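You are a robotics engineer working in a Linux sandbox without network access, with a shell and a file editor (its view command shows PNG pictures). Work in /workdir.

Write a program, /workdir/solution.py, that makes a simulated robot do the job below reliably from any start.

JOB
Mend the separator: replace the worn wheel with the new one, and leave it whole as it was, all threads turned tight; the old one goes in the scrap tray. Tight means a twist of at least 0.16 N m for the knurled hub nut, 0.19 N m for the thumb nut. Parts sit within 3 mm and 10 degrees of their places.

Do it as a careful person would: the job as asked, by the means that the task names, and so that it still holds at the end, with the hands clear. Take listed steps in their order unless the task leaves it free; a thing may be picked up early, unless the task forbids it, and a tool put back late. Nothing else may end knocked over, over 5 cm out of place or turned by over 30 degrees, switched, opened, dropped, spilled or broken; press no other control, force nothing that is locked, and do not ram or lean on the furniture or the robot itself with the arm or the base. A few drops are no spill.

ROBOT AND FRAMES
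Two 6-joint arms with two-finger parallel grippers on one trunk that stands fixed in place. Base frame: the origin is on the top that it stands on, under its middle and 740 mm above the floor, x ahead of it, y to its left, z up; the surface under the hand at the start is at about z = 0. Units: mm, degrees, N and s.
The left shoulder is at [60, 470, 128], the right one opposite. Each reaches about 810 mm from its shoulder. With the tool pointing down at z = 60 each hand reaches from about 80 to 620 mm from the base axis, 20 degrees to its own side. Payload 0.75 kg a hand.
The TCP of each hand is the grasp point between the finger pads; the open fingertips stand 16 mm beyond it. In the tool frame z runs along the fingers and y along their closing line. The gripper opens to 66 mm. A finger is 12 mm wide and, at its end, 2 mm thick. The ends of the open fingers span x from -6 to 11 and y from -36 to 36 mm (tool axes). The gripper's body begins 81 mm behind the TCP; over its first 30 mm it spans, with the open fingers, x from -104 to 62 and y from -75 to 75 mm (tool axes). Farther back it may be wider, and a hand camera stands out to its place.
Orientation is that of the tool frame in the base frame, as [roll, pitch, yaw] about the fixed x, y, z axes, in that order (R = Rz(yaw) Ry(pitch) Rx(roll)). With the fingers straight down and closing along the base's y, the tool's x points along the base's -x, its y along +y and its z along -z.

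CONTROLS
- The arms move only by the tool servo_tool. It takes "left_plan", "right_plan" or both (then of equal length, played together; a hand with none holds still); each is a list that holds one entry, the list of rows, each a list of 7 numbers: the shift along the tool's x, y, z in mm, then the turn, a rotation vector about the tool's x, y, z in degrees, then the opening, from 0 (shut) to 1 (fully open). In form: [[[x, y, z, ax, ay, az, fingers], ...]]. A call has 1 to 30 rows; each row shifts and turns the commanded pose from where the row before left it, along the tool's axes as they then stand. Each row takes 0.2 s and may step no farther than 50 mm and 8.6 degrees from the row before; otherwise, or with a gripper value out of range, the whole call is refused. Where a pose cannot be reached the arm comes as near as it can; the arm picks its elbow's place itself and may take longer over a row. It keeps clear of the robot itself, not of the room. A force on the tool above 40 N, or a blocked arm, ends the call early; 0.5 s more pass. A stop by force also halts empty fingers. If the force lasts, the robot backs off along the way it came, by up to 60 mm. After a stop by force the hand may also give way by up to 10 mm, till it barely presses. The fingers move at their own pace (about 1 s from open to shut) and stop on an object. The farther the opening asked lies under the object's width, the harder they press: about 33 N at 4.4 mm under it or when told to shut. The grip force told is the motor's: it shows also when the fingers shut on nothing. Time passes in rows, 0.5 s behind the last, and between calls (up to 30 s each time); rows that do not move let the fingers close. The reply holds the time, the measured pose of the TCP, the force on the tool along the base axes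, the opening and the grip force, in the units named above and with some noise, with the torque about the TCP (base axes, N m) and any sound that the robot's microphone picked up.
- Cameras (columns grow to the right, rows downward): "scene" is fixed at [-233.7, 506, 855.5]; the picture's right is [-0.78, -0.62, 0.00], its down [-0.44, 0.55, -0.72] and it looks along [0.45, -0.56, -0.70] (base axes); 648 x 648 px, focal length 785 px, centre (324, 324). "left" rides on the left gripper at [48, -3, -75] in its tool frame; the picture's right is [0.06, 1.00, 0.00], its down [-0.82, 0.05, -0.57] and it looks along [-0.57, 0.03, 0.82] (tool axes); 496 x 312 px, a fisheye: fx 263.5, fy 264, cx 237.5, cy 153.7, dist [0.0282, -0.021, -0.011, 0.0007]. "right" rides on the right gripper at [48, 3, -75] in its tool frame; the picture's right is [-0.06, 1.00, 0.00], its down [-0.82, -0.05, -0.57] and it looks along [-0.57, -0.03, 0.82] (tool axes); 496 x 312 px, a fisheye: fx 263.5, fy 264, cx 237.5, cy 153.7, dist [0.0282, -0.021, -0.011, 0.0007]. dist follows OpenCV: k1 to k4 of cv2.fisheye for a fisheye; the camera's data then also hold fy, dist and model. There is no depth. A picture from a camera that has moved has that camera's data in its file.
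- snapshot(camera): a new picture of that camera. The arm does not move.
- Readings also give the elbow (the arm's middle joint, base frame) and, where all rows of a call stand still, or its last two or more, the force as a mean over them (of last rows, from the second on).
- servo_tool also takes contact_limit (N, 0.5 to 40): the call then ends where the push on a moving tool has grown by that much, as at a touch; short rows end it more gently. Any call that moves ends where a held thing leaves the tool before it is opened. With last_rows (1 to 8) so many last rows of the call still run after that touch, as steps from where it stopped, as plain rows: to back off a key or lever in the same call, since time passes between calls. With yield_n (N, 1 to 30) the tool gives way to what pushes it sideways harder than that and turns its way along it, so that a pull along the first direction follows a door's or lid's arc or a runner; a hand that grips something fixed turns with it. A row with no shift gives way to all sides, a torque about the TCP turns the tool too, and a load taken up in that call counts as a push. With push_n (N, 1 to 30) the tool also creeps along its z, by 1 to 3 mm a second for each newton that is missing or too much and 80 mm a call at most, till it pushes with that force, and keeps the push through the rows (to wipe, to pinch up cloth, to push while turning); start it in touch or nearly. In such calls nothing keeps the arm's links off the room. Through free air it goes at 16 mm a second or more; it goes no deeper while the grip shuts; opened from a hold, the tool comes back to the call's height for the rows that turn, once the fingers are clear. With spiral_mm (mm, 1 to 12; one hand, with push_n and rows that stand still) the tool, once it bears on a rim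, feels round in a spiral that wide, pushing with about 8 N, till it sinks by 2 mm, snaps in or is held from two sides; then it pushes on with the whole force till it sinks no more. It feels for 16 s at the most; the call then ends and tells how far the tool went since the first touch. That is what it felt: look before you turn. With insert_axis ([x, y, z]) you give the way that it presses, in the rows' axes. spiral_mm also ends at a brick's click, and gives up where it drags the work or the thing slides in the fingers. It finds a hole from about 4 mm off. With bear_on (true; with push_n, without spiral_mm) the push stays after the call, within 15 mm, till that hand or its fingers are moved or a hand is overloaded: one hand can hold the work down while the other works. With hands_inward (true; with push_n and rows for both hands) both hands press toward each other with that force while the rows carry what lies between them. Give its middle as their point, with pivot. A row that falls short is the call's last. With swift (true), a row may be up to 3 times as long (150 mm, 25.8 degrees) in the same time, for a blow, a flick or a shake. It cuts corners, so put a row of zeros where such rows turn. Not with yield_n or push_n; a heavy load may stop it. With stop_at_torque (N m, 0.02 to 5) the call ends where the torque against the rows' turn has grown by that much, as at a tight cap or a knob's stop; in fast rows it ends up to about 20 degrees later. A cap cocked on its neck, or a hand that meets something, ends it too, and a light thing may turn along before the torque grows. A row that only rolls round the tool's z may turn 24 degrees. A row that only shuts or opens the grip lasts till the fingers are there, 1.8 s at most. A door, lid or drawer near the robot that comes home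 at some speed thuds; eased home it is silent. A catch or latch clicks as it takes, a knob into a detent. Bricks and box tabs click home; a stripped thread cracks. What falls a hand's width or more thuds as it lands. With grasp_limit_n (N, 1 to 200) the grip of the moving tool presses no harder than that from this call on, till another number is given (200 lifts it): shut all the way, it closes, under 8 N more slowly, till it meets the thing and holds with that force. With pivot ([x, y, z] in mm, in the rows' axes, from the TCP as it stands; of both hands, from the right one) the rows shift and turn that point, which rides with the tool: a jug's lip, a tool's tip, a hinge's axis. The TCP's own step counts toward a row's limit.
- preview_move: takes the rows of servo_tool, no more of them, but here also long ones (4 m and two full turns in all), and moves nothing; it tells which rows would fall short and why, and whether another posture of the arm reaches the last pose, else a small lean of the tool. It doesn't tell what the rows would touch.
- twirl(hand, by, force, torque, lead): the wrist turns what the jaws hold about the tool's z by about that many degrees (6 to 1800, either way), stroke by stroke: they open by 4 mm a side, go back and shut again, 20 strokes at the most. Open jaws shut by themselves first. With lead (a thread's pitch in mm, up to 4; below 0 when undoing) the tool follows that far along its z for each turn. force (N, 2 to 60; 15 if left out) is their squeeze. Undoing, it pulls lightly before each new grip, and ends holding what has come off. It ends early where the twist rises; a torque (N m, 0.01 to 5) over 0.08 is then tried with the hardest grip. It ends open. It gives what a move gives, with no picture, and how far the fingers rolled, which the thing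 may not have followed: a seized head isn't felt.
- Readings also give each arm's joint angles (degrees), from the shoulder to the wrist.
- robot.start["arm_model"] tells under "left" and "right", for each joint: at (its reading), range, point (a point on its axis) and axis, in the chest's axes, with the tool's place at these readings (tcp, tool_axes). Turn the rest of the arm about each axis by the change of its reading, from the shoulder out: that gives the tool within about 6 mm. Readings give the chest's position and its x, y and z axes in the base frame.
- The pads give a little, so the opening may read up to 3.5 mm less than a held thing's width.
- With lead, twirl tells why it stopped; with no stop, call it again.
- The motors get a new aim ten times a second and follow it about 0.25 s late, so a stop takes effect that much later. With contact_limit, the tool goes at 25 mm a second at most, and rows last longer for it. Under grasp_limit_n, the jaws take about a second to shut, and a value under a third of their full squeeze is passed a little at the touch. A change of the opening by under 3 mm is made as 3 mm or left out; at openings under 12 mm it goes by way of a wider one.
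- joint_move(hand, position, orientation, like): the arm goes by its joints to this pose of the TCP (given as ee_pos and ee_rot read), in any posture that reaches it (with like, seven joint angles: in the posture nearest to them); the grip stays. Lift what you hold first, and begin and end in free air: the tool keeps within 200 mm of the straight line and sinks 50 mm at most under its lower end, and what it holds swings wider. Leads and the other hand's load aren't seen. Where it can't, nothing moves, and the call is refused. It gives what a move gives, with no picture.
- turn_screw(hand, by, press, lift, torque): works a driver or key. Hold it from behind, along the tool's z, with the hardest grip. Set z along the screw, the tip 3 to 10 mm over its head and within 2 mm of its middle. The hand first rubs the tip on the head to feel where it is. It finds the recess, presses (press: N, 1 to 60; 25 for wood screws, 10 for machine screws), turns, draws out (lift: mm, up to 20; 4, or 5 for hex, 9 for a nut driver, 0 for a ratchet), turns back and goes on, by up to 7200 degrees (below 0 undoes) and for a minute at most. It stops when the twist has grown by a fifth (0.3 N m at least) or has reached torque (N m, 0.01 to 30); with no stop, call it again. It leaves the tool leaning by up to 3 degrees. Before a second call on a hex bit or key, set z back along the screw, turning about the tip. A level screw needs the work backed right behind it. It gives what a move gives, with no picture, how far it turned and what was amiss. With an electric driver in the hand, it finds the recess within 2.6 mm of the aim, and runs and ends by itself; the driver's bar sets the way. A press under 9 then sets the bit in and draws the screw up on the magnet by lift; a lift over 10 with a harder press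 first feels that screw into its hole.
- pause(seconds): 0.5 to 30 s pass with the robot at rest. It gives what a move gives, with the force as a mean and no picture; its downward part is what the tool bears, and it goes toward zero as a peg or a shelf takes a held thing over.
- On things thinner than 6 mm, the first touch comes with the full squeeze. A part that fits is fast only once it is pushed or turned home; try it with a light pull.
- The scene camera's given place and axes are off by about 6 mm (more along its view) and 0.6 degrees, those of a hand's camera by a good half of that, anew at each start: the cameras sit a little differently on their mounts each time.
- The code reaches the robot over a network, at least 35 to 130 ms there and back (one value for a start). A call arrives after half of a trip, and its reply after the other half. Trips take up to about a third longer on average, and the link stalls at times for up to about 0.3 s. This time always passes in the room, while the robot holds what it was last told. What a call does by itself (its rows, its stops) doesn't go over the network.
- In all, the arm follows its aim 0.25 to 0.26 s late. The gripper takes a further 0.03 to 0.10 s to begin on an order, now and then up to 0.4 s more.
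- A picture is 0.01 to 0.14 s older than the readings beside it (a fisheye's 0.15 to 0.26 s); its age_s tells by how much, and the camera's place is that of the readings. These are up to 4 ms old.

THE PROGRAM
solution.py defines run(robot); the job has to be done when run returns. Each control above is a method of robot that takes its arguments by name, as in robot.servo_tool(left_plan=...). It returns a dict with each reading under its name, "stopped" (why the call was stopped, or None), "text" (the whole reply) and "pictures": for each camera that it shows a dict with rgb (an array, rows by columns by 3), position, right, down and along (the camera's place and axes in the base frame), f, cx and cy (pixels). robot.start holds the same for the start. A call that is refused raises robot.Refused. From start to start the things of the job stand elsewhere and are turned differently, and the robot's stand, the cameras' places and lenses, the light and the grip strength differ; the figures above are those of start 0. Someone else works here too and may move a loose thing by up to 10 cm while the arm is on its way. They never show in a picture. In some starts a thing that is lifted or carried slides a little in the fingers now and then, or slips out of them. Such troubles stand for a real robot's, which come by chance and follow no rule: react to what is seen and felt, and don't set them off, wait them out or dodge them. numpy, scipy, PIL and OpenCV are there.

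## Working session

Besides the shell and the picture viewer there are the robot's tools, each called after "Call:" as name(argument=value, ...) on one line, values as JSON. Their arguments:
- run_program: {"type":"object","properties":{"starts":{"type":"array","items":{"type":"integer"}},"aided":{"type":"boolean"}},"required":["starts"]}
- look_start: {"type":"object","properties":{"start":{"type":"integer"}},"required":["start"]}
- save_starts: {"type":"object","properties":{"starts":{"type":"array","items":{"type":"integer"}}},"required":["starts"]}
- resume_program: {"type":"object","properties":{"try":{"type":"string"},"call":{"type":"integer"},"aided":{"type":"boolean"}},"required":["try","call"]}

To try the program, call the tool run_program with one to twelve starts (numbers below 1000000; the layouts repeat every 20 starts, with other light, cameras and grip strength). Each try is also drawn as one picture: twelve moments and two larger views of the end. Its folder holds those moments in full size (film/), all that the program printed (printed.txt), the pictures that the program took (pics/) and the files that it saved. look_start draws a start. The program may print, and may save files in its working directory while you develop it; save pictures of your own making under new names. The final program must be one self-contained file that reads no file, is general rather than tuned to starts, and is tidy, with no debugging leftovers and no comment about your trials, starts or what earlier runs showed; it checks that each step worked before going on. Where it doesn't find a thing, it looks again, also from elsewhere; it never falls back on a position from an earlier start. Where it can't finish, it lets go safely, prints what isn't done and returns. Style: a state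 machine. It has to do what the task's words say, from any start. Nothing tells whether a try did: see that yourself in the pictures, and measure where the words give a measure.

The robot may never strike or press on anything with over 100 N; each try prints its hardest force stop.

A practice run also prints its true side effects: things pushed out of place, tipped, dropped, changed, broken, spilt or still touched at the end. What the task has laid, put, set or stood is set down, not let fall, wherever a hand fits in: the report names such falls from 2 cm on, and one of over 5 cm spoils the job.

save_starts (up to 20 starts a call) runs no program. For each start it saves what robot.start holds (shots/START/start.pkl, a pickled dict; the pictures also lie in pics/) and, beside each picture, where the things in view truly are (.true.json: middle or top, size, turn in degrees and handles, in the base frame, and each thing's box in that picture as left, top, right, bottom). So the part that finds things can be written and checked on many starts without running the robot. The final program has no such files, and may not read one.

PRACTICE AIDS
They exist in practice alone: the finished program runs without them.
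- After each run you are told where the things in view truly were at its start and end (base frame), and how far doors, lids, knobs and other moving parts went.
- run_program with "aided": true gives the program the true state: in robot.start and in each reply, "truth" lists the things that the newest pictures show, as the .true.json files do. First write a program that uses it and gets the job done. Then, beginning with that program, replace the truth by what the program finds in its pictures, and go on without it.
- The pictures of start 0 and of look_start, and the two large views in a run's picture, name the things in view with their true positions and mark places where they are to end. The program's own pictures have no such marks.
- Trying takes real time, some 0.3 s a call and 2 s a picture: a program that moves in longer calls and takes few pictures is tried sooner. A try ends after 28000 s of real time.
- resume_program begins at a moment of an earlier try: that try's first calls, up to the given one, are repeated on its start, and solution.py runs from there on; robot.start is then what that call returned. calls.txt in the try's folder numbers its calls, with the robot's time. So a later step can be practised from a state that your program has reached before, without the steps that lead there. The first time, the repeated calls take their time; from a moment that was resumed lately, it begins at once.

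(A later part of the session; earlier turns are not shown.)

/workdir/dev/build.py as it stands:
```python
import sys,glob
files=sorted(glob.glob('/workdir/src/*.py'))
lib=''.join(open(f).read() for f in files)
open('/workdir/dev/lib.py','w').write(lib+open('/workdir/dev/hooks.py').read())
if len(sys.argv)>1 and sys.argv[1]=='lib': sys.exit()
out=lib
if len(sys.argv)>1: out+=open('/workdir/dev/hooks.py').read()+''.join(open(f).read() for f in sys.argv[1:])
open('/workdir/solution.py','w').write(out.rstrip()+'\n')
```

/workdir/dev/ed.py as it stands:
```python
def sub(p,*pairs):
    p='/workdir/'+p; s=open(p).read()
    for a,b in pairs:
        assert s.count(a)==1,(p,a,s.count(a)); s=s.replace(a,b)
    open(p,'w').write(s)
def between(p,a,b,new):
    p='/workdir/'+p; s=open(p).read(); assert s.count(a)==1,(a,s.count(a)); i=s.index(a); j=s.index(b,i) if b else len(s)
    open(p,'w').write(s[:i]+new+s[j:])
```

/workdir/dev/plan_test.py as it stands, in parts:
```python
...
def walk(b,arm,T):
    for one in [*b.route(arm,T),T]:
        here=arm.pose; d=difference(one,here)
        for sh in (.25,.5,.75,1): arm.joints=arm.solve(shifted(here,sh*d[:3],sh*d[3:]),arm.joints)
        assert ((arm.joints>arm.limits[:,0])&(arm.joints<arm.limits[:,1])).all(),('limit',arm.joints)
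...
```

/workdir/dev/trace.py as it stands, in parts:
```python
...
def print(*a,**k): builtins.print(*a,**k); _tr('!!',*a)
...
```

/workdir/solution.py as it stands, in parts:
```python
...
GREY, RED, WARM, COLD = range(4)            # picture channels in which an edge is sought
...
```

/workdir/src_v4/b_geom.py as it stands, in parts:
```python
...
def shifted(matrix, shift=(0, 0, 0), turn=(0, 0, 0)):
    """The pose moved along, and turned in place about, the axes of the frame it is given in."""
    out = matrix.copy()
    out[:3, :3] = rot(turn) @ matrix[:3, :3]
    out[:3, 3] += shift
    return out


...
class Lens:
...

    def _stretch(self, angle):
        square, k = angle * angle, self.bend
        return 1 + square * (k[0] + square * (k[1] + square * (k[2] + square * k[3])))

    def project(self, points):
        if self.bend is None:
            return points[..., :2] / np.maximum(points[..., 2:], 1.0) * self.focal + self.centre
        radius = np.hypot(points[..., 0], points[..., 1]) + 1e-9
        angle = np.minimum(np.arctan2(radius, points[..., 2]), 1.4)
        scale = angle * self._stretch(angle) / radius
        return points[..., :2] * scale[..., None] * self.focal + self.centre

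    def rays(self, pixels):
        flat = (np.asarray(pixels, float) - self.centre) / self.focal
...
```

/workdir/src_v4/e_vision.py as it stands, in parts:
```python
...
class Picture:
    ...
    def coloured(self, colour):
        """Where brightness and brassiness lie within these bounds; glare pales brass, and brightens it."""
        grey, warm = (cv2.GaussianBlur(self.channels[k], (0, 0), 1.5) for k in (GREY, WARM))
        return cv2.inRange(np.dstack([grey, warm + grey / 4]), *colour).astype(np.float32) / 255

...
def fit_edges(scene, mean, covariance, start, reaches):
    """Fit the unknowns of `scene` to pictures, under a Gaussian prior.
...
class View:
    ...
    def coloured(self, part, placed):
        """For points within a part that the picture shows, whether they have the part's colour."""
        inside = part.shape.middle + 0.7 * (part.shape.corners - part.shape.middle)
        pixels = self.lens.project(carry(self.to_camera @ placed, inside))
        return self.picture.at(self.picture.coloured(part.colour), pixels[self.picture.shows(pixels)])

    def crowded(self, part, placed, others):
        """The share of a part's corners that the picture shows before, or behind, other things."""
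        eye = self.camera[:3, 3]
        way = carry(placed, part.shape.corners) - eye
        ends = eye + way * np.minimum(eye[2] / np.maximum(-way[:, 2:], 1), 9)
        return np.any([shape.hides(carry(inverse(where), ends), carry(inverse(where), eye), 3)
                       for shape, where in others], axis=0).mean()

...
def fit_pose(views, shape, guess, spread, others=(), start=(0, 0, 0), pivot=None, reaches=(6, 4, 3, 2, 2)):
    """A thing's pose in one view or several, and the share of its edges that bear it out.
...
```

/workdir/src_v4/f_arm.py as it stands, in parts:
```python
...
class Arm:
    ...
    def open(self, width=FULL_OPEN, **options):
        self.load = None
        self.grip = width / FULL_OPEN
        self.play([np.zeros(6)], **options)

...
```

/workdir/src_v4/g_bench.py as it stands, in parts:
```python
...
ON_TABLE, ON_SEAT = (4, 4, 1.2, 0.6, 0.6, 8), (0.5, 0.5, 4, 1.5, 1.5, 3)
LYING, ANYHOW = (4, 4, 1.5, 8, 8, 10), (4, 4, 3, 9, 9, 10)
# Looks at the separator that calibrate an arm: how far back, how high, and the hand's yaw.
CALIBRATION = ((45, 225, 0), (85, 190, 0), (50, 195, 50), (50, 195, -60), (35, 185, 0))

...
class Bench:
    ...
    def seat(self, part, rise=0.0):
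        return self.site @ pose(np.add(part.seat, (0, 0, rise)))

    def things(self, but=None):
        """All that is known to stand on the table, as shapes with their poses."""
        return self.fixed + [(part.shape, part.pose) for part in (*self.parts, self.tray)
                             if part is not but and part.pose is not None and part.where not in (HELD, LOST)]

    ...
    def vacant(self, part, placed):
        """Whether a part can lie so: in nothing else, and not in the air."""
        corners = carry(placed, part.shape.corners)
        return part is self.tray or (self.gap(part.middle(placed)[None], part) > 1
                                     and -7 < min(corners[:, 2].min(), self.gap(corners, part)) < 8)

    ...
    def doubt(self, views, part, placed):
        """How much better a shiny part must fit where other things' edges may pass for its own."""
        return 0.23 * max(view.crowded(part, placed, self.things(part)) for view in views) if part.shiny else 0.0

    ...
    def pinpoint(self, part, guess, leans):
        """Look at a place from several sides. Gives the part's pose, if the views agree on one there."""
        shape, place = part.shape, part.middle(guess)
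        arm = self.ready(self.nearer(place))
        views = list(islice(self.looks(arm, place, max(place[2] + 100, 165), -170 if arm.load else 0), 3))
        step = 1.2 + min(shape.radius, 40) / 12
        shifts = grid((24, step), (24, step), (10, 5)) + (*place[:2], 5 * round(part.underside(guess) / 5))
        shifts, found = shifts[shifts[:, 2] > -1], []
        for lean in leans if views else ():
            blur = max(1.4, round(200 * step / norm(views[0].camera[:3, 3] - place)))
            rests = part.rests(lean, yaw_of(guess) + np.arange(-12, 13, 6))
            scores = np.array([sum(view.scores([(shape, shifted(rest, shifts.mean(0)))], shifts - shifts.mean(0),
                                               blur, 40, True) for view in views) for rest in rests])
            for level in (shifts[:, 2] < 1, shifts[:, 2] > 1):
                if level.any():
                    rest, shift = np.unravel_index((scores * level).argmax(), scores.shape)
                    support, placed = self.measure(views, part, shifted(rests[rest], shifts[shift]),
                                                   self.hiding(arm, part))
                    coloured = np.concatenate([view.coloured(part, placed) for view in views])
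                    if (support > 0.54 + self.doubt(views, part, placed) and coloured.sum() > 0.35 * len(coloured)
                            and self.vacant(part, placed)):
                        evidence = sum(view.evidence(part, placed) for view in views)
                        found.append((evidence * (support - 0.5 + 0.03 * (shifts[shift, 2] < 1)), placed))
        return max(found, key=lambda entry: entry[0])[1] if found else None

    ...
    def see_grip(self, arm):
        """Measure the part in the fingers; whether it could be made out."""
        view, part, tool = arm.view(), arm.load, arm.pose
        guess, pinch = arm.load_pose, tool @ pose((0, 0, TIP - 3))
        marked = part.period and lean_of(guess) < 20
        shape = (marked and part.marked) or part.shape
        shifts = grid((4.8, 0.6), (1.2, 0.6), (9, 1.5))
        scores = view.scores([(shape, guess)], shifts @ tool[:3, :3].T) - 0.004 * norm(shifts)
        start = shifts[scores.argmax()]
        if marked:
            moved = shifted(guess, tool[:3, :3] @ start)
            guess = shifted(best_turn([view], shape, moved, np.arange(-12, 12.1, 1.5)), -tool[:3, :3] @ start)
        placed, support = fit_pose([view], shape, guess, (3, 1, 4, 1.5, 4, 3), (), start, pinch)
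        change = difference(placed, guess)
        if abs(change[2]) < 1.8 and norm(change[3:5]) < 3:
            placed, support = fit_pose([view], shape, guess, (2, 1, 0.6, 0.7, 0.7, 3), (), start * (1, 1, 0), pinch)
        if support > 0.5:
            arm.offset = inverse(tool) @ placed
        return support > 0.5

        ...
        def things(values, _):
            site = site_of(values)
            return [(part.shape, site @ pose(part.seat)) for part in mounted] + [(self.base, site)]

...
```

View /workdir/runs/019_start95/film.png

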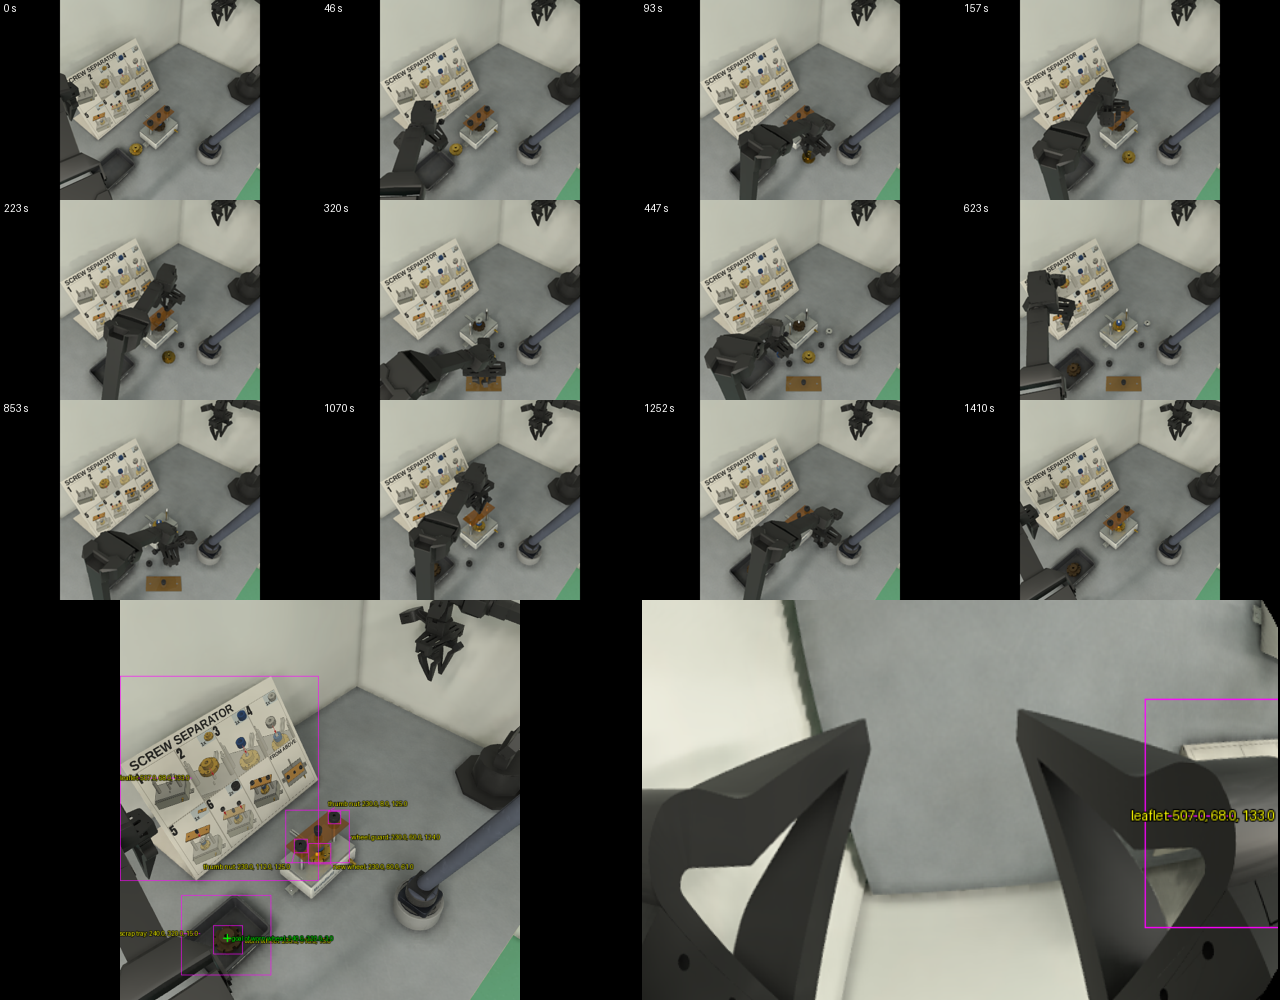

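```bash
cd /workdir && dev/py - <<'EOF'
import re
for s in range(84,96):
    L=open(f'runs/019_start{s}/trace.txt').read().split('\n')
    out=[];cur=None
    for l in L:
        m=re.match(r'== (\w+) \[(.*?)\]',l)
        if m:
            if cur and cur[0]=='screw_down': out.append((cur[1],tw))
            cur=m.groups();tw=[]
        m=re.match(r'\s+roll (-?\d+) .*Mz (-?[\d.]+)',l)
        if m: tw.append((int(m[1]),float(m[2])))
    drags=[l for l in L if l.startswith('drags')][0]
    import numpy as np
    d=np.mean(eval(drags[6:]))/100
    print(s,f'drag {d:.2f}',' | '.join(f"{n[:5]} n{len(t)} last {t[-2][1]},{t[-1][1]}" for n,t in out))
    print('   ',[l.strip()[:95] for l in L if 'seated hub nut' in l][-1:], [l.strip()[:60] for l in L if 'seated new wheel' in l][-1:])
EOF
grep -nE '^==|^!!|pinpoint|likely|sight|seated' runs/019_start95/trace.txt | sed -n '40,100p' | cut -c1-230
```

```text
84 drag 0.02 hub n n16 last 0.29,0.31 | right n11 last 0.31,0.41 | left  n27 last 0.36,0.38
    ['seated hub nut -> -0.2964597579378676 T[330.,60.]z83y-173t0 sup 0.86 d[-0.,-0.1,-0.3,0.3,0.8,-0'] ['seated new wheel -> -0.7744103497804389 T[330.,60.]z50y-90t0']
85 drag 0.03 hub n n14 last 0.31,0.33 | right n14 last 0.33,0.35 | left  n21 last 0.33,0.37
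    ['seated hub nut -> 1.318598292919006 T[230.,60.]z83y152t0 sup 0.87 d[-0.1,-0.,1.3,0.,0.8,0.]'] ['seated new wheel -> -0.8653157910927831 T[230.,60.]z50y-89t0']
86 drag 0.02 hub n n9 last 0.3,0.37 | right n16 last 0.38,0.32 | left  n18 last 0.31,0.35
    ['seated hub nut -> 0.5235340587132953 T[330.,60.]z83y179t0 sup 0.88 d[0.2,-0.1,0.5,0.4,1.,-0.]'] ['seated new wheel -> -0.20052636337192808 T[330.,60.]z50y-88t']
87 drag 0.02 hub n n9 last 0.3,0.34 | right n16 last 0.34,0.33 | left  n14 last 0.32,0.33
    ['seated hub nut -> -0.6271657313776728 T[330.,60.]z83y175t0 sup 0.85 d[-0.,-0.2,-0.6,1.2,0.4,-0.'] ['seated new wheel -> -0.9357159047979025 T[330.,60.]z50y-89t0']
88 drag 0.01 hub n n8 last 0.32,0.29 | right n22 last 0.32,0.36 | left  n13 last 0.32,0.37
    ['seated hub nut -> 0.9051135008739237 T[330.,60.]z83y-171t0 sup 0.87 d[0.1,-0.,0.9,0.4,0.2,0.]'] ['seated new wheel -> -0.5648349153510068 T[330.,60.]z50y-92t0']
89 drag 0.02 hub n n8 last 0.27,0.33 | right n14 last 0.3,0.35 | left  n25 last 0.3,0.37
    ['seated hub nut -> -0.6090474952111862 T[330.,60.]z83y178t0 sup 0.86 d[-0.,-0.4,-0.6,0.,0.7,0.]'] ['seated new wheel -> -0.40009484519809035 T[330.,60.]z50y-92t']
90 drag 0.01 hub n n8 last 0.29,0.32 | right n13 last 0.33,0.33 | left  n21 last 0.3,0.35
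    ['seated hub nut -> -0.2999726781046519 T[330.,60.]z83y177t0 sup 0.81 d[-0.1,-0.3,-0.3,0.3,0.7,-0'] ['seated new wheel -> -1.0111345651648023 T[330.,60.]z50y-89t0']
91 drag 0.02 hub n n8 last 0.28,0.34 | right n13 last 0.3,0.37 | left  n14 last 0.33,0.32
    ['seated hub nut -> 1.1958315901363221 T[330.,60.]z83y180t0 sup 0.83 d[-0.1,-0.3,1.2,0.1,0.2,0.]'] ['seated new wheel -> -0.7997938657583461 T[330.,60.]z50y-90t0']
92 drag 0.02 hub n n9 last 0.3,0.32 | right n15 last 0.37,0.34 | left  n21 last 0.33,0.33
    ['seated hub nut -> 0.4348276411520544 T[330.,60.]z83y-179t0 sup 0.90 d[-0.,-0.1,0.4,0.3,0.8,-0.]'] ['seated new wheel -> -0.39440635887171993 T[330.,60.]z50y-90t']
93 drag 0.02 hub n n10 last 0.29,0.31 | right n20 last 0.33,0.36 | left  n14 last 0.32,0.35
    ['seated hub nut -> 0.7006304296082959 T[280.,60.]z83y168t0 sup 0.87 d[0.,-0.2,0.7,0.1,0.7,-0.]'] ['seated new wheel -> -0.1262289960481695 T[280.,60.]z50y-92t0']
94 drag 0.02 hub n n8 last 0.27,0.34 | right n25 last 0.32,0.44 | left  n19 last 0.35,0.34
    ['seated hub nut -> -0.8196147271143843 T[330.,60.]z83y-169t0 sup 0.85 d[0.1,-0.4,-0.8,-0.1,1.2,0'] ['seated new wheel -> -1.0459807646790722 T[330.,60.]z50y-89t0']
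95 drag 0.02 hub n n8 last 0.29,0.32 | right n21 last 0.31,0.37 | left  n14 last 0.31,0.37
    ['seated hub nut -> 0.417809920308045 T[230.,60.]z83y136t0 sup 0.90 d[0.2,-0.1,0.4,-0.3,1.2,-0.]'] ['seated new wheel -> -1.3395402255385775 T[230.,60.]z50y-89t0']
149:   sight [233] left new wheel -> [121.6,133.2,-2.6,-105.6,0.] T[114.,125.]z0y162t0 sup 0.73 d[-0.4,-0.4,-0.5,-0.2,0.6,-0.1] | sup 0.72 d[0.1,0.,0.2,-0.,0.,-0.1]
153:== put_on [new wheel] call 239 t 497 cpu 49
157:== press_home [new wheel] call 249 t 514 cpu 50
158:== check_seated [new wheel] call 251 t 517 cpu 50
159:   seated new wheel -> -1.3395402255385775 T[230.,60.]z50y-89t0 sup 0.78 d[-0.1,-0.1,-1.3,-0.,-0.5,0.]
160:== fetch [spacer collar] call 252 t 517 cpu 50
161:   sight [255] left spacer collar -> [218.1,210.4,0.1,150.3,0.] T[213.,200.]z0y60t0 sup 0.74 d[-0.2,-0.1,-0.2,0.2,-0.,-0.]
165:== put_on [spacer collar] call 261 t 534 cpu 51
169:== press_home [spacer collar] call 269 t 551 cpu 53
170:== check_seated [spacer collar] call 271 t 554 cpu 53
171:   seated spacer collar -> 1.9546810853146042 T[230.,60.]z72y-84t0 sup 0.86 d[-0.9,0.3,2.,-0.2,0.2,-0.]
172:== fetch [hub nut] call 272 t 554 cpu 53
173:   sight [274] left hub nut -> [141.2,-24.7,1.4,-142.6,0.] T[129.,-33.]z0y-92t0 sup 0.84 d[-0.7,0.4,-0.4,0.2,-0.1,0.]
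177:== put_on [hub nut] call 283 t 570 cpu 54
179:!! put_on: the hub nut has slipped out of the fingers
180:== recover [hub nut] call 285 t 574 cpu 55
181:== find [hub nut] call 287 t 577 cpu 55
182:   likely [289] hub nut -> ['[178.7,-56.7,0.1,0.,0.]', '[170.,117.8,65.3,-37.7,90.5]', '[179.7,-57.3,16.,-0.,177.9]', '[188.2,-8.4,65.5,2.5,88.2]'] T[165.,-67.]z0y165t180  cpu 71
183:   pinpoint [295] hub nut [178.7,-56.7,0.1,0.,0.] -> [179.1,-58.2,16.,0.,177.5] T[165.,-67.]z0y165t180 ['0.80', '0.77', '0.81', '0.77', '0.62', '0.62', '0.54', '0.45', '0.42', '0.53', '0.50', '0.52', '0.58', '0.42', '0.75', '0
185:== fetch [hub nut] call 295 t 610 cpu 78
187:   sight [309] right hub nut -> None T[165.,-67.]z0y165t180 sup 0.51 d[-2.,0.4,-1.1,-0.1,-0.4,-2.3]
192:== park [hub nut] call 317 t 659 cpu 82
196:   sight [324] right hub nut -> None T[192.,-69.]z-5y-133t90 sup 0.55 d[1.2,0.2,1.,-1.,-0.9,0.2]
198:== find [hub nut] call 324 t 677 cpu 86
199:   likely [327] hub nut -> ['[176.9,111.,64.4,-20.7,89.6]', '[198.9,-12.5,64.3,0.7,82.8]', '[211.2,-57.6,15.8,0.,179.5]', '[242.9,23.2,72.9,-54.7,86.9]'] T[192.,-69.]z-5y-133t90  cpu 109
200:   pinpoint [333] hub nut [176.9,111.,64.4,-20.7,89.6] -> None T[192.,-69.]z-5y-133t90 ['0.16', '0.25', '0.32', '0.36', '0.33', '0.25', '0.42', '0.25', '0.16']  cpu 122
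201:   pinpoint [339] hub nut [198.9,-12.5,64.3,0.7,82.8] -> None T[192.,-69.]z-5y-133t90 ['0.17', '0.17', '0.21', '0.36', '0.67', '0.36', '0.25', '0.24', '0.18']  cpu 135
202:   pinpoint [345] hub nut [211.2,-57.6,15.8,0.,179.5] -> [211.2,-65.3,14.7,-42.6,89.9] T[192.,-69.]z-5y-133t90 ['0.40', '0.38', '0.41', '0.34', '0.54', '0.52', '0.57', '0.47', '0.64', '0.66', '0.55', '0.54', '0.52', '0.51', '0
204:== fetch [hub nut] call 345 t 775 cpu 147
205:   sight [347] left hub nut -> [210.9,-65.1,14.7,-42.9,90.7] T[192.,-69.]z-5y-133t90 sup 0.85 d[0.8,0.2,0.1,-0.5,-0.6,0.8]
210:== park [hub nut] call 356 t 803 cpu 148
214:   sight [362] left hub nut -> [146.8,129.5,14.5,-1.2,90.7] T[131.,121.]z-5y-92t90 sup 0.86 d[-0.5,-0.5,0.3,0.,-0.7,-0.6]
216:== fetch [hub nut] call 362 t 812 cpu 150
217:   sight [364] left hub nut -> [147.5,129.8,15.1,-1.5,91.2] T[131.,121.]z-5y-92t90 sup 0.93 d[-1.4,0.2,0.6,-0.,-0.5,0.6]
222:== park [hub nut] call 371 t 824 cpu 151
226:   sight [378] left hub nut -> [117.3,151.2,0.1,-119.4,0.] T[110.,144.]z0y22t0 sup 0.95 d[0.1,0.5,0.1,-0.1,0.2,-0.]
227:== fetch [hub nut] call 378 t 842 cpu 154
228:   sight [380] left hub nut -> [117.1,152.,-0.5,-119.4,0.] T[110.,144.]z0y22t0 sup 0.89 d[-0.2,-0.2,-0.6,0.2,-0.3,0.]
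232:== put_on [hub nut] call 387 t 856 cpu 156
234:!! put_on: the hub nut has slipped out of the fingers
235:== recover [hub nut] call 389 t 858 cpu 157
236:== find [hub nut] call 391 t 863 cpu 157
237:   likely [393] hub nut -> ['[119.8,151.4,-0.1,0.,0.]', '[210.9,148.4,74.8,1.4,87.6]', '[234.4,148.7,64.,1.,87.7]', '[192.8,147.4,65.4,0.9,88.3]'] T[112.,143.]z0y14t0  cpu 174
238:   pinpoint [399] hub nut [119.8,151.4,-0.1,0.,0.] -> [119.2,151.4,-0.4,0.,0.] T[112.,143.]z0y14t0 ['0.90', '0.89', '0.89', '0.89', '0.85', '0.82', '0.49', '0.46', '0.44', '0.51', '0.42', '0.43', '0.45', '0.36', '0.46', '0.38'
239:== fetch [hub nut] call 399 t 895 cpu 185
240:   sight [401] left hub nut -> [118.3,151.6,0.1,0.,0.] T[112.,143.]z0y14t0 sup 0.91 d[0.1,0.2,0.5,0.,0.2,-0.]
244:== put_on [hub nut] call 406 t 919 cpu 186
249:== start_thread [hub nut] call 417 t 951 cpu 187
258:== screw_down [hub nut] call 425 t 962 cpu 187
274:== check_seated [hub nut] call 466 t 1053 cpu 187
275:   seated hub nut -> 0.417809920308045 T[230.,60.]z83y136t0 sup 0.90 d[0.2,-0.1,0.4,-0.3,1.2,-0.]
276:== fetch [wheel guard] call 467 t 1053 cpu 187
277:   sight [469] left wheel guard -> [59.8,230.5,-1.2,-45.6,0.] T[54.,224.]z0y-137t0 sup 1.00 d[0.1,0.2,-0.6,-0.1,-0.5,0.]
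281:== put_on [wheel guard] call 476 t 1066 cpu 188
285:== press_home [wheel guard] call 485 t 1080 cpu 189
286:== check_seated [wheel guard] call 488 t 1084 cpu 189
287:   seated wheel guard -> 0.6651648576366824 T[230.,60.]z112y-91t0 sup 1.00 d[-0.3,-0.4,0.7,-0.1,-0.6,-0.5]
288:== fetch [right thumb nut] call 489 t 1084 cpu 189
289:   sight [492] left right thumb nut -> [157.8,212.5,-0.2,129.7,0.] T[111.,46.]z0y-137t0 T[152.,203.]z0y178t0 sup 0.85 d[0.2,-0.6,0.,0.1,0.1,-0.]
293:== put_on [right thumb nut] call 499 t 1101 cpu 190
298:== start_thread [right thumb nut] call 505 t 1123 cpu 192
```

```bash
cd /workdir && python3 dev/build.py && wc -l solution.py && awk 'length>112{print FILENAME":"FNR": "length}' solution.py; python3 -m pyflakes solution.py 2>&1 | head; python3 - <<'EOF'
import ast,re,collections
src=open('/workdir/solution.py').read(); tree=ast.parse(src)
names=collections.Counter(re.findall(r'[A-Za-z_]\w*',src))
defs=set()
for n in ast.walk(tree):
    if isinstance(n,(ast.FunctionDef,ast.ClassDef)): defs.add(n.name)
    if isinstance(n,ast.alias): defs.add(n.asname or n.name)
    if isinstance(n,ast.arg): defs.add(n.arg)
    if isinstance(n,ast.Name) and isinstance(n.ctx,ast.Store): defs.add(n.id)
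    if isinstance(n,ast.Attribute) and isinstance(n.ctx,ast.Store): defs.add(n.attr)
print('used once:',[d for d in defs if names[d]<2])
# unused args / locals per function
for f in ast.walk(tree):
    if isinstance(f,ast.FunctionDef):
        loads={n.id for n in ast.walk(f) if isinstance(n,ast.Name) and isinstance(n.ctx,ast.Load)}
        stores={n.id for n in ast.walk(f) if isinstance(n,ast.Name) and isinstance(n.ctx,ast.Store)}|{a.arg for a in f.args.args}
        u=[s for s in stores-loads if s not in('_','self','cls')]
        if u: print(f.name,u)
print(re.findall(r'.*(?:open\(|truth|pickle|import os|trial|start \d).*',src))
EOF
grep -n "print(" solution.py
```

```text
1987 solution.py
solution.py:677: 114
solution.py:702: 114
solution.py:1256: 113
solution.py:1286: 113
solution.py:1294: 114
solution.py:1316: 114
solution.py:1343: 116
python3.13: No module named pyflakes
used once: ['rays']
['    def open(self, width=FULL_OPEN, **options):', '            arm.open(arm.opening + 12, grasp_limit_n=200)', '            arm.open(part.width + 12)', '        arm.open(part.width + 16, grasp_limit_n=200)', '        arm.open(arm.opening + 15)', '            arm.open(part.width + 11)']
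1556:                print(f"{state.__name__}: {trouble}")
1713:                print(f"the {part.name} sits badly in the fingers")
1753:            print(f"the {part.name} is cocked on its thread")
1822:                print(f"finish: {trouble}")
1829:        print("Not done: " + "; ".join(undone) + "." if undone else "The separator is mended.")
1851:        print(f"the {part.name} stands {rise:.0f} mm above its seat")
```

```bash
cd /workdir && grep -n -B7 -A14 'fingers missed' runs/019_start86/trace.txt | cut -c1-220; echo; grep -n -B9 -A12 'sits badly' runs/019_start84/trace.txt | cut -c1-220; grep -n "rays" dev/*.py | grep -v '^dev/lib' | cut -c1-120; for n in 677 702 1256 1286 1294 1316 1343; do sed -n ${n}p solution.py; done
```

```text
219-== check_seated [wheel guard] call 373 t 749 cpu 52
220-   seated wheel guard -> 0.7882364626287881 T[329.,60.]z112y-90t0 sup 1.00 d[-0.4,-0.7,0.8,-0.1,-0.3,-0.2]
221-== fetch [right thumb nut] call 374 t 749 cpu 52
222-   sight [377] left right thumb nut -> [220.6,28.5,-0.3,163.8,0.] T[229.,180.]z0y168t0 T[208.,23.]z0y-137t0 sup 0.90 d[0.3,0.1,-0.3,0.1,0.1,-0.]
223-   lower [379] tcp [220.8,30.4,22.1] w -126 op 37.3 F [0.6,-0.6,0.9] Mz -0.03 err [0.7,1.7,-1.6,0.,-0.,-0.1]
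224-   settle [383] err [0.2,0.5,-0.6,-0.,0.,-0.1]
225-   shut [384] tcp [219.6,29.9,24.] w -126 op 0.0 F [-0.8,3.,-0.7] Mz -0.01 sq 24.1
226:!! fetch: the fingers missed the right thumb nut
227-== recover [right thumb nut] call 384 t 771 cpu 53
228-== find [right thumb nut] call 386 t 775 cpu 53
229-   likely [389] right thumb nut -> ['[247.1,111.9,-0.3,0.,0.]', '[247.4,112.2,16.5,0.2,173.1]', '[237.9,104.4,12.3,39.4,90.1]'] T[229.,180.]z0y168t0 T[237.,105.]z0y-129t0  cpu 63
230-   pinpoint [395] right thumb nut [247.1,111.9,-0.3,0.,0.] -> [247.2,111.6,-0.9,0.,0.] T[229.,180.]z0y168t0 T[237.,105.]z0y-129t0 ['0.99', '0.98', '0.98', '0.99', '0.94', '0.99', '0.65', '0.66', '0.46', '0.41', '0.50
231-   note right thumb nut astray
232-== fetch [right thumb nut] call 395 t 807 cpu 74
233-   sight [398] left right thumb nut -> [249.2,111.7,0.2,-0.,0.] T[229.,180.]z0y168t0 T[237.,105.]z0y-129t0 sup 0.87 d[-0.1,0.1,1.1,0.1,-0.,-0.]
234-   note right thumb nut astray
235-   lower [400] tcp [243.8,111.9,22.6] w -117 op 37.6 F [-0.5,0.3,0.8] Mz 0.00 err [-0.6,0.2,-1.,-0.1,-0.,-0.1]
236-   settle [400] err [-0.6,0.2,-1.,-0.1,-0.,-0.1]
237-   shut [401] tcp [243.9,112.1,22.] w -117 op 24.8 F [-0.5,-0.5,4.9] Mz -0.06 sq 32.9
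238-== park [right thumb nut] call 402 t 834 cpu 76
239-   spot [240.8,107.3,0.,0.1,0.] rest [240.8,107.3,0.,0.1,0.]
240-   grip [404] True off [2.3,0.,22.4] at [242.2,106.6,22.3,-0.2,0.6] T[229.,180.]z0y168t0 T[230.,100.]z22y-130t0 sup 0.69 d[0.7,-0.1,-0.5,-0.6,-2.8,0.2] | sup 0.64 d[0.4,-0.,-0.,-0.1,-0.3,0.2]

170-   sight [279] left spacer collar -> [206.1,-16.3,-0.3,14.9,0.] T[210.,-17.]z0y-75t0 sup 0.74 d[-0.,0.9,0.,0.,-0.1,0.]
171-   lower [281] tcp [207.9,-18.5,17.7] w 28 op 36.7 F [0.1,-0.7,1.4] Mz -0.01 err [0.1,-0.5,-2.5,0.1,-0.1,0.2]
172-   settle [286] err [-0.2,1.2,-0.4,1.,0.6,-0.1]
173-   shut [287] tcp [208.4,-16.1,19.8] w 28 op 22.7 F [-0.4,1.1,0.2] Mz -0.03 sq 33.4
174-== put_on [spacer collar] call 288 t 600 cpu 65
175-   grip [290] True off [2.2,-0.,20.1] at [326.4,63.6,110.3,0.8,0.6] T[332.,61.]z110y-88t0 sup 0.87 d[-0.6,1.1,0.3,1.4,0.5,0.] | sup 0.87 d[-0.4,0.9,-0.1,0.5,0.1,-0.1]
176-   settle [296] err [0.1,-0.4,1.1,-0.6,-0.3,-0.]
177-   push 6 {} [299] tcp [327.6,57.6,113.1] w -2 op 22.3 F [-0.8,0.5,2.1] Mz -0.02 load [326.9,59.2,92.9] STOP
178-   grip [301] True off [3.3,-0.1,19.6] at [323.8,63.3,111.3,0.4,6.8] T[330.,60.]z109y-85t6 sup 0.86 d[-0.7,0.9,0.5,5.5,3.9,0.1]
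179:!! the spacer collar sits badly in the fingers
180-== park [spacer collar] call 301 t 616 cpu 66
181-   spot [205.,82.,0.,60.,0.] rest [205.,82.,0.,60.,0.]
182-   grip [303] True off [2.9,-0.2,20.2] at [207.5,80.8,24.3,60.3,1.2] T[212.,80.]z25y-26t2 sup 0.80 d[1.3,0.,-1.5,0.2,-1.8,-0.1] | sup 0.77 d[0.5,-0.1,-0.5,-0.1,-0.4,0.2]
183-   lower [304] tcp [207.2,81.9,19.8] w 70 op 22.3 F [1.,-0.8,3.6] Mz -0.05 load [206.7,81.9,-0.5] STOP err [1.1,0.1,7.2,-0.2,-0.3,0.7]
184-   sight [307] left spacer collar -> [206.7,81.7,-0.5,60.,0.] T[211.,80.]z0y-25t0 sup 0.80 d[0.1,-0.2,-0.5,0.,-0.2,-0.]
185-== fetch [spacer collar] call 307 t 627 cpu 67
186-   sight [310] left spacer collar -> [206.6,81.8,-1.,60.,0.] T[211.,80.]z0y-25t0 sup 0.66 d[-0.1,0.1,-0.5,0.1,0.1,0.]
187-   lower [312] tcp [205.9,83.3,19.6] w -155 op 37.4 F [-0.1,-0.7,0.6] Mz -0.02 err [1.,-0.3,0.1,-0.3,0.,0.6]
188-   settle [314] err [0.1,0.2,0.8,0.2,0.4,0.1]
189-   shut [315] tcp [206.,82.7,20.5] w -155 op 22.0 F [-1.7,0.6,1.3] Mz 0.01 sq 33.2
190-== put_on [spacer collar] call 316 t 644 cpu 68
191-   grip [319] True off [1.2,-0.,21.7] at [324.5,62.6,109.5,0.4,0.3] T[330.,60.]z110y-83t1 sup 0.76 d[0.,0.3,-0.6,1.,0.1,-0.] | sup 0.76 d[0.,0.,-0.2,0.2,0.,0.]
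        grey = cv2.remap(cv2.GaussianBlur(self.picture.channels[GREY], (0, 0), 1), pixels, None, cv2.INTER_LINEAR)
    x, _, share, count = fit_edges(scene, 0 * spread, np.diag(spread ** 2), np.r_[start, 0 * spread[3:]], reaches)
        return 0.23 * max(view.crowded(part, placed, self.things(part)) for view in views) if part.shiny else 0.0
            scores = np.array([sum(view.scores([(shape, shifted(rest, shifts.mean(0)))], shifts - shifts.mean(0),
                    if (support > 0.54 + self.doubt(views, part, placed) and coloured.sum() > 0.35 * len(coloured)
        fits = [fit_pose([view], part.shape, self.seat(part, rise), ON_SEAT, self.things(part)) for rise in rises]
            placed, support = fit_pose([view], shape, guess, (2, 1, 0.6, 0.7, 0.7, 3), (), start * (1, 1, 0), pinch)
```

```bash
cd /workdir && dev/py - <<'EOF'
from ed import *
between('src/b_geom.py','    def _stretch(self, angle):',None,'''    def project(self, points):
        if self.bend is None:
            return points[..., :2] / np.maximum(points[..., 2:], 1.0) * self.focal + self.centre
        radius = np.hypot(points[..., 0], points[..., 1]) + 1e-9
        angle = np.minimum(np.arctan2(radius, points[..., 2]), 1.4)
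        square, k = angle * angle, self.bend
        stretch = 1 + square * (k[0] + square * (k[1] + square * (k[2] + square * k[3])))
        return points[..., :2] * (angle * stretch / radius)[..., None] * self.focal + self.centre
''')
sub('src/e_vision.py',
('''        grey = cv2.remap(cv2.GaussianBlur(self.picture.channels[GREY], (0, 0), 1), pixels, None, cv2.INTER_LINEAR)
''','''        soft = cv2.GaussianBlur(self.picture.channels[GREY], (0, 0), 1)
        grey = cv2.remap(soft, pixels, None, cv2.INTER_LINEAR)
'''),
('''    x, _, share, count = fit_edges(scene, 0 * spread, np.diag(spread ** 2), np.r_[start, 0 * spread[3:]], reaches)
''','''    first = np.r_[start, 0 * spread[3:]]
    x, _, share, count = fit_edges(scene, 0 * spread, np.diag(spread ** 2), first, reaches)
'''))
sub('src/g_bench.py',
('''        return 0.23 * max(view.crowded(part, placed, self.things(part)) for view in views) if part.shiny else 0.0
''','''        if not part.shiny:
            return 0.0
        return 0.23 * max(view.crowded(part, placed, self.things(part)) for view in views)
'''),
('''            scores = np.array([sum(view.scores([(shape, shifted(rest, shifts.mean(0)))], shifts - shifts.mean(0),
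                                               blur, 40, True) for view in views) for rest in rests])
''','''            middle = shifts.mean(0)
            scores = np.array([sum(view.scores([(shape, shifted(rest, middle))], shifts - middle, blur, 40, True)
                                   for view in views) for rest in rests])
'''.replace("            scores = np.array([sum(view.scores([(shape, shifted(rest, middle))], shifts - middle, blur, 40, True)\n                                   for view in views) for rest in rests])",
"            scores = np.array([sum(view.scores([(shape, rest)], shifts - middle, blur, 40, True) for view in views)\n                               for rest in (shifted(one, middle) for one in rests)])") if False else
'''            scores = np.array([sum(view.scores([(shape, shifted(rest, middle))], offsets, blur, 40, True)
                                   for view in views) for rest in rests])
'''),
('''        shifts, found = shifts[shifts[:, 2] > -1], []
''','''        shifts = shifts[shifts[:, 2] > -1]
        middle, offsets, found = shifts.mean(0), shifts - shifts.mean(0), []
'''),
('''                    if (support > 0.54 + self.doubt(views, part, placed) and coloured.sum() > 0.35 * len(coloured)
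                            and self.vacant(part, placed)):
''','''                    if (support > 0.54 + self.doubt(views, part, placed)
                            and coloured.sum() > 0.35 * len(coloured) and self.vacant(part, placed)):
'''),
('''        fits = [fit_pose([view], part.shape, self.seat(part, rise), ON_SEAT, self.things(part)) for rise in rises]
''','''        others = self.things(part)
        fits = [fit_pose([view], part.shape, self.seat(part, rise), ON_SEAT, others) for rise in rises]
'''),
('''            placed, support = fit_pose([view], shape, guess, (2, 1, 0.6, 0.7, 0.7, 3), (), start * (1, 1, 0), pinch)
''','''            placed, support = fit_pose([view], shape, guess, GRIPPED, (), start * (1, 1, 0), pinch)
'''),
('''fit_pose([view], shape, guess, (3, 1, 4, 1.5, 4, 3), (), start, pinch)''','''fit_pose([view], shape, guess, SLID, (), start, pinch)'''),
('''LYING, ANYHOW = (4, 4, 1.5, 8, 8, 10), (4, 4, 3, 9, 9, 10)
''','''LYING, ANYHOW = (4, 4, 1.5, 8, 8, 10), (4, 4, 3, 9, 9, 10)
GRIPPED, SLID = (2, 1, 0.6, 0.7, 0.7, 3), (3, 1, 4, 1.5, 4, 3)
'''))
EOF
python3 dev/build.py && awk 'length>112{print FILENAME":"FNR": "length}' solution.py; diff -r src_v4 src; cat dev/pin_test.py; timeout 400 dev/py dev/pin_test.py 2>&1 | tail -12
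```

```text
diff -r src_v4/b_geom.py src/b_geom.py
87,90d86
<     def _stretch(self, angle):
<         square, k = angle * angle, self.bend
<         return 1 + square * (k[0] + square * (k[1] + square * (k[2] + square * k[3])))
< 
96,109c92,94
<         scale = angle * self._stretch(angle) / radius
<         return points[..., :2] * scale[..., None] * self.focal + self.centre
< 
<     def rays(self, pixels):
<         flat = (np.asarray(pixels, float) - self.centre) / self.focal
<         if self.bend is None:
<             return unit(np.concatenate([flat, np.ones_like(flat[..., :1])], -1))
<         radius = norm(flat) + 1e-9
<         angle = radius
<         for _ in range(6):
<             angle = radius / self._stretch(angle)
<         side = flat * (np.sin(angle) / radius)[..., None]
<         return np.concatenate([side, np.cos(angle)[..., None]], -1)
< 
---
>         square, k = angle * angle, self.bend
>         stretch = 1 + square * (k[0] + square * (k[1] + square * (k[2] + square * k[3])))
>         return points[..., :2] * (angle * stretch / radius)[..., None] * self.focal + self.centre
diff -r src_v4/e_vision.py src/e_vision.py
225c225,226
<         grey = cv2.remap(cv2.GaussianBlur(self.picture.channels[GREY], (0, 0), 1), pixels, None, cv2.INTER_LINEAR)
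---
>         soft = cv2.GaussianBlur(self.picture.channels[GREY], (0, 0), 1)
>         grey = cv2.remap(soft, pixels, None, cv2.INTER_LINEAR)
250c251,252
<     x, _, share, count = fit_edges(scene, 0 * spread, np.diag(spread ** 2), np.r_[start, 0 * spread[3:]], reaches)
---
>     first = np.r_[start, 0 * spread[3:]]
>     x, _, share, count = fit_edges(scene, 0 * spread, np.diag(spread ** 2), first, reaches)
diff -r src_v4/g_bench.py src/g_bench.py
12a13
> GRIPPED, SLID = (2, 1, 0.6, 0.7, 0.7, 3), (3, 1, 4, 1.5, 4, 3)
225c226,228
<         return 0.23 * max(view.crowded(part, placed, self.things(part)) for view in views) if part.shiny else 0.0
---
>         if not part.shiny:
>             return 0.0
>         return 0.23 * max(view.crowded(part, placed, self.things(part)) for view in views)
251c254,255
<         shifts, found = shifts[shifts[:, 2] > -1], []
---
>         shifts = shifts[shifts[:, 2] > -1]
>         middle, offsets, found = shifts.mean(0), shifts - shifts.mean(0), []
255,256c259,260
<             scores = np.array([sum(view.scores([(shape, shifted(rest, shifts.mean(0)))], shifts - shifts.mean(0),
<                                                blur, 40, True) for view in views) for rest in rests])
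---
>             scores = np.array([sum(view.scores([(shape, shifted(rest, middle))], offsets, blur, 40, True)
>                                    for view in views) for rest in rests])
263,264c267,268
<                     if (support > 0.54 + self.doubt(views, part, placed) and coloured.sum() > 0.35 * len(coloured)
<                             and self.vacant(part, placed)):
---
>                     if (support > 0.54 + self.doubt(views, part, placed)
>                             and coloured.sum() > 0.35 * len(coloured) and self.vacant(part, placed)):
285c289,290
<         fits = [fit_pose([view], part.shape, self.seat(part, rise), ON_SEAT, self.things(part)) for rise in rises]
---
>         others = self.things(part)
>         fits = [fit_pose([view], part.shape, self.seat(part, rise), ON_SEAT, others) for rise in rises]
309c314
<         placed, support = fit_pose([view], shape, guess, (3, 1, 4, 1.5, 4, 3), (), start, pinch)
---
>         placed, support = fit_pose([view], shape, guess, SLID, (), start, pinch)
312c317
<             placed, support = fit_pose([view], shape, guess, (2, 1, 0.6, 0.7, 0.7, 3), (), start * (1, 1, 0), pinch)
---
>             placed, support = fit_pose([view], shape, guess, GRIPPED, (), start * (1, 1, 0), pinch)
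from off import *
import time
EP=[('015_start23','worn wheel',[238,240],(214.7,71.4,11),'t11'),('015_start23','worn wheel',[256,258],(214.7,71.4,11),'t11'),
('015_start27','worn wheel',[227,229],(300,108,60),'t180'),('015_start25','new wheel',[274,276],(250,90,70),'t138'),
('015_start26','left thumb nut',[536,538,542],(325,112,128),'t42'),
('015_start21','hub nut',[418,420],(372,63,70),'FALSE'),('015_start21','new wheel',[243,245],(216,51,11),'t180'),
('015_start20','spacer collar',[300,302],(184,58,12),'t90'),('015_start26','spacer collar',[289,291],(322,222,12),'t90'),
('015_start20','right thumb nut',[462,466],(197,25,8),'t180'),('014_start3','hub nut',[271,273],(284,202,8),'t0'),('014_start4','hub nut',[215,217],(208,-22,8),'t0'),
('015_start28','new wheel',[282,284],(144,-68,11),'t180'),('014_start12','new wheel',[271,273],(220,102,11),'t0')]
for run,name,ns,c,what in EP:
    V=[view_at(run,n) for n in ns]; b=V[0][0]; views=[v[2] for v in V if v[1]]
    part=[p for p in b.parts if p.name==name][0]; b.looks=lambda *a:iter(views); b.left.calibrated=b.right.calibrated=True
    t=time.time(); c=np.array(c,float)
    L=b.likely(views[0],part,part.pose[:3,3]*(1,1,0),170,part.leans); t1=time.time()-t
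    print(run,name,ns,what,c,'likely',[part.middle(P).round().tolist()+[round(lean_of(P))] for P in L[:4]],f'{t1:.1f}s')
    g=upright(c+(5,-5,0)-part.shape.middle); t=time.time()
    P=b.pinpoint(part,g,np.arange(0,part.leans[-1]+1,22.5))
    print('     pin',None if P is None else (part.middle(P).round(1),round(lean_of(P))),f'{time.time()-t:.1f}s',flush=True)
015_start26 spacer collar [289, 291] t90 [322. 222.  12.] likely [[320.0, 224.0, 12.0, 92], [320.0, 224.0, 12.0, 88], [320.0, 224.0, 5.0, 0]] 0.7s
     pin (array([319.7, 223.6,  12.2]), 92) 2.3s
015_start20 right thumb nut [462, 466] t180 [197.  25.   8.] likely [[199.0, 26.0, 7.0, 0], [200.0, 26.0, 8.0, 177], [197.0, 26.0, 10.0, 35], [198.0, 27.0, 10.0, 38]] 17.6s
     pin (array([200.2,  26.3,   7.6]), 177) 6.9s
014_start3 hub nut [271, 273] t0 [284. 202.   8.] likely [[286.0, 198.0, 7.0, 0], [288.0, 198.0, 8.0, 177], [341.0, 135.0, 65.0, 87], [335.0, 10.0, 65.0, 80]] 16.0s
     pin (array([286.3, 197.7,   7. ]), 0) 6.4s
014_start4 hub nut [215, 217] t0 [208. -22.   8.] likely [[207.0, -22.0, 7.0, 0], [297.0, 67.0, 73.0, 84], [322.0, 41.0, 64.0, 87], [343.0, 13.0, 74.0, 90]] 15.9s
     pin (array([209.1, -22.1,   8.3]), 19) 5.5s
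015_start28 new wheel [282, 284] t180 [144. -68.  11.] likely [[146.0, -71.0, 11.0, 176], [148.0, -72.0, 17.0, 146]] 3.0s
     pin (array([146.4, -71.2,  11.1]), 175) 2.4s
014_start12 new wheel [271, 273] t0 [220. 102.  11.] likely [[221.0, 107.0, 9.0, 0], [221.0, 107.0, 10.0, 178], [220.0, 104.0, 18.0, 149]] 2.8s
     pin (array([221.5, 106.8,   7.9]), 0) 7.3s
```

```bash
cd /workdir && python3 dev/build.py && rm -rf src_v5 && cp -r src src_v5 && cp solution.py solution_v5.py && tail -4 solution.py && md5sum solution.py
```

```text
def run(robot):
    Job(robot).run()
7bc884ad85399945a0c6dc4dda7871fd  solution.py
```

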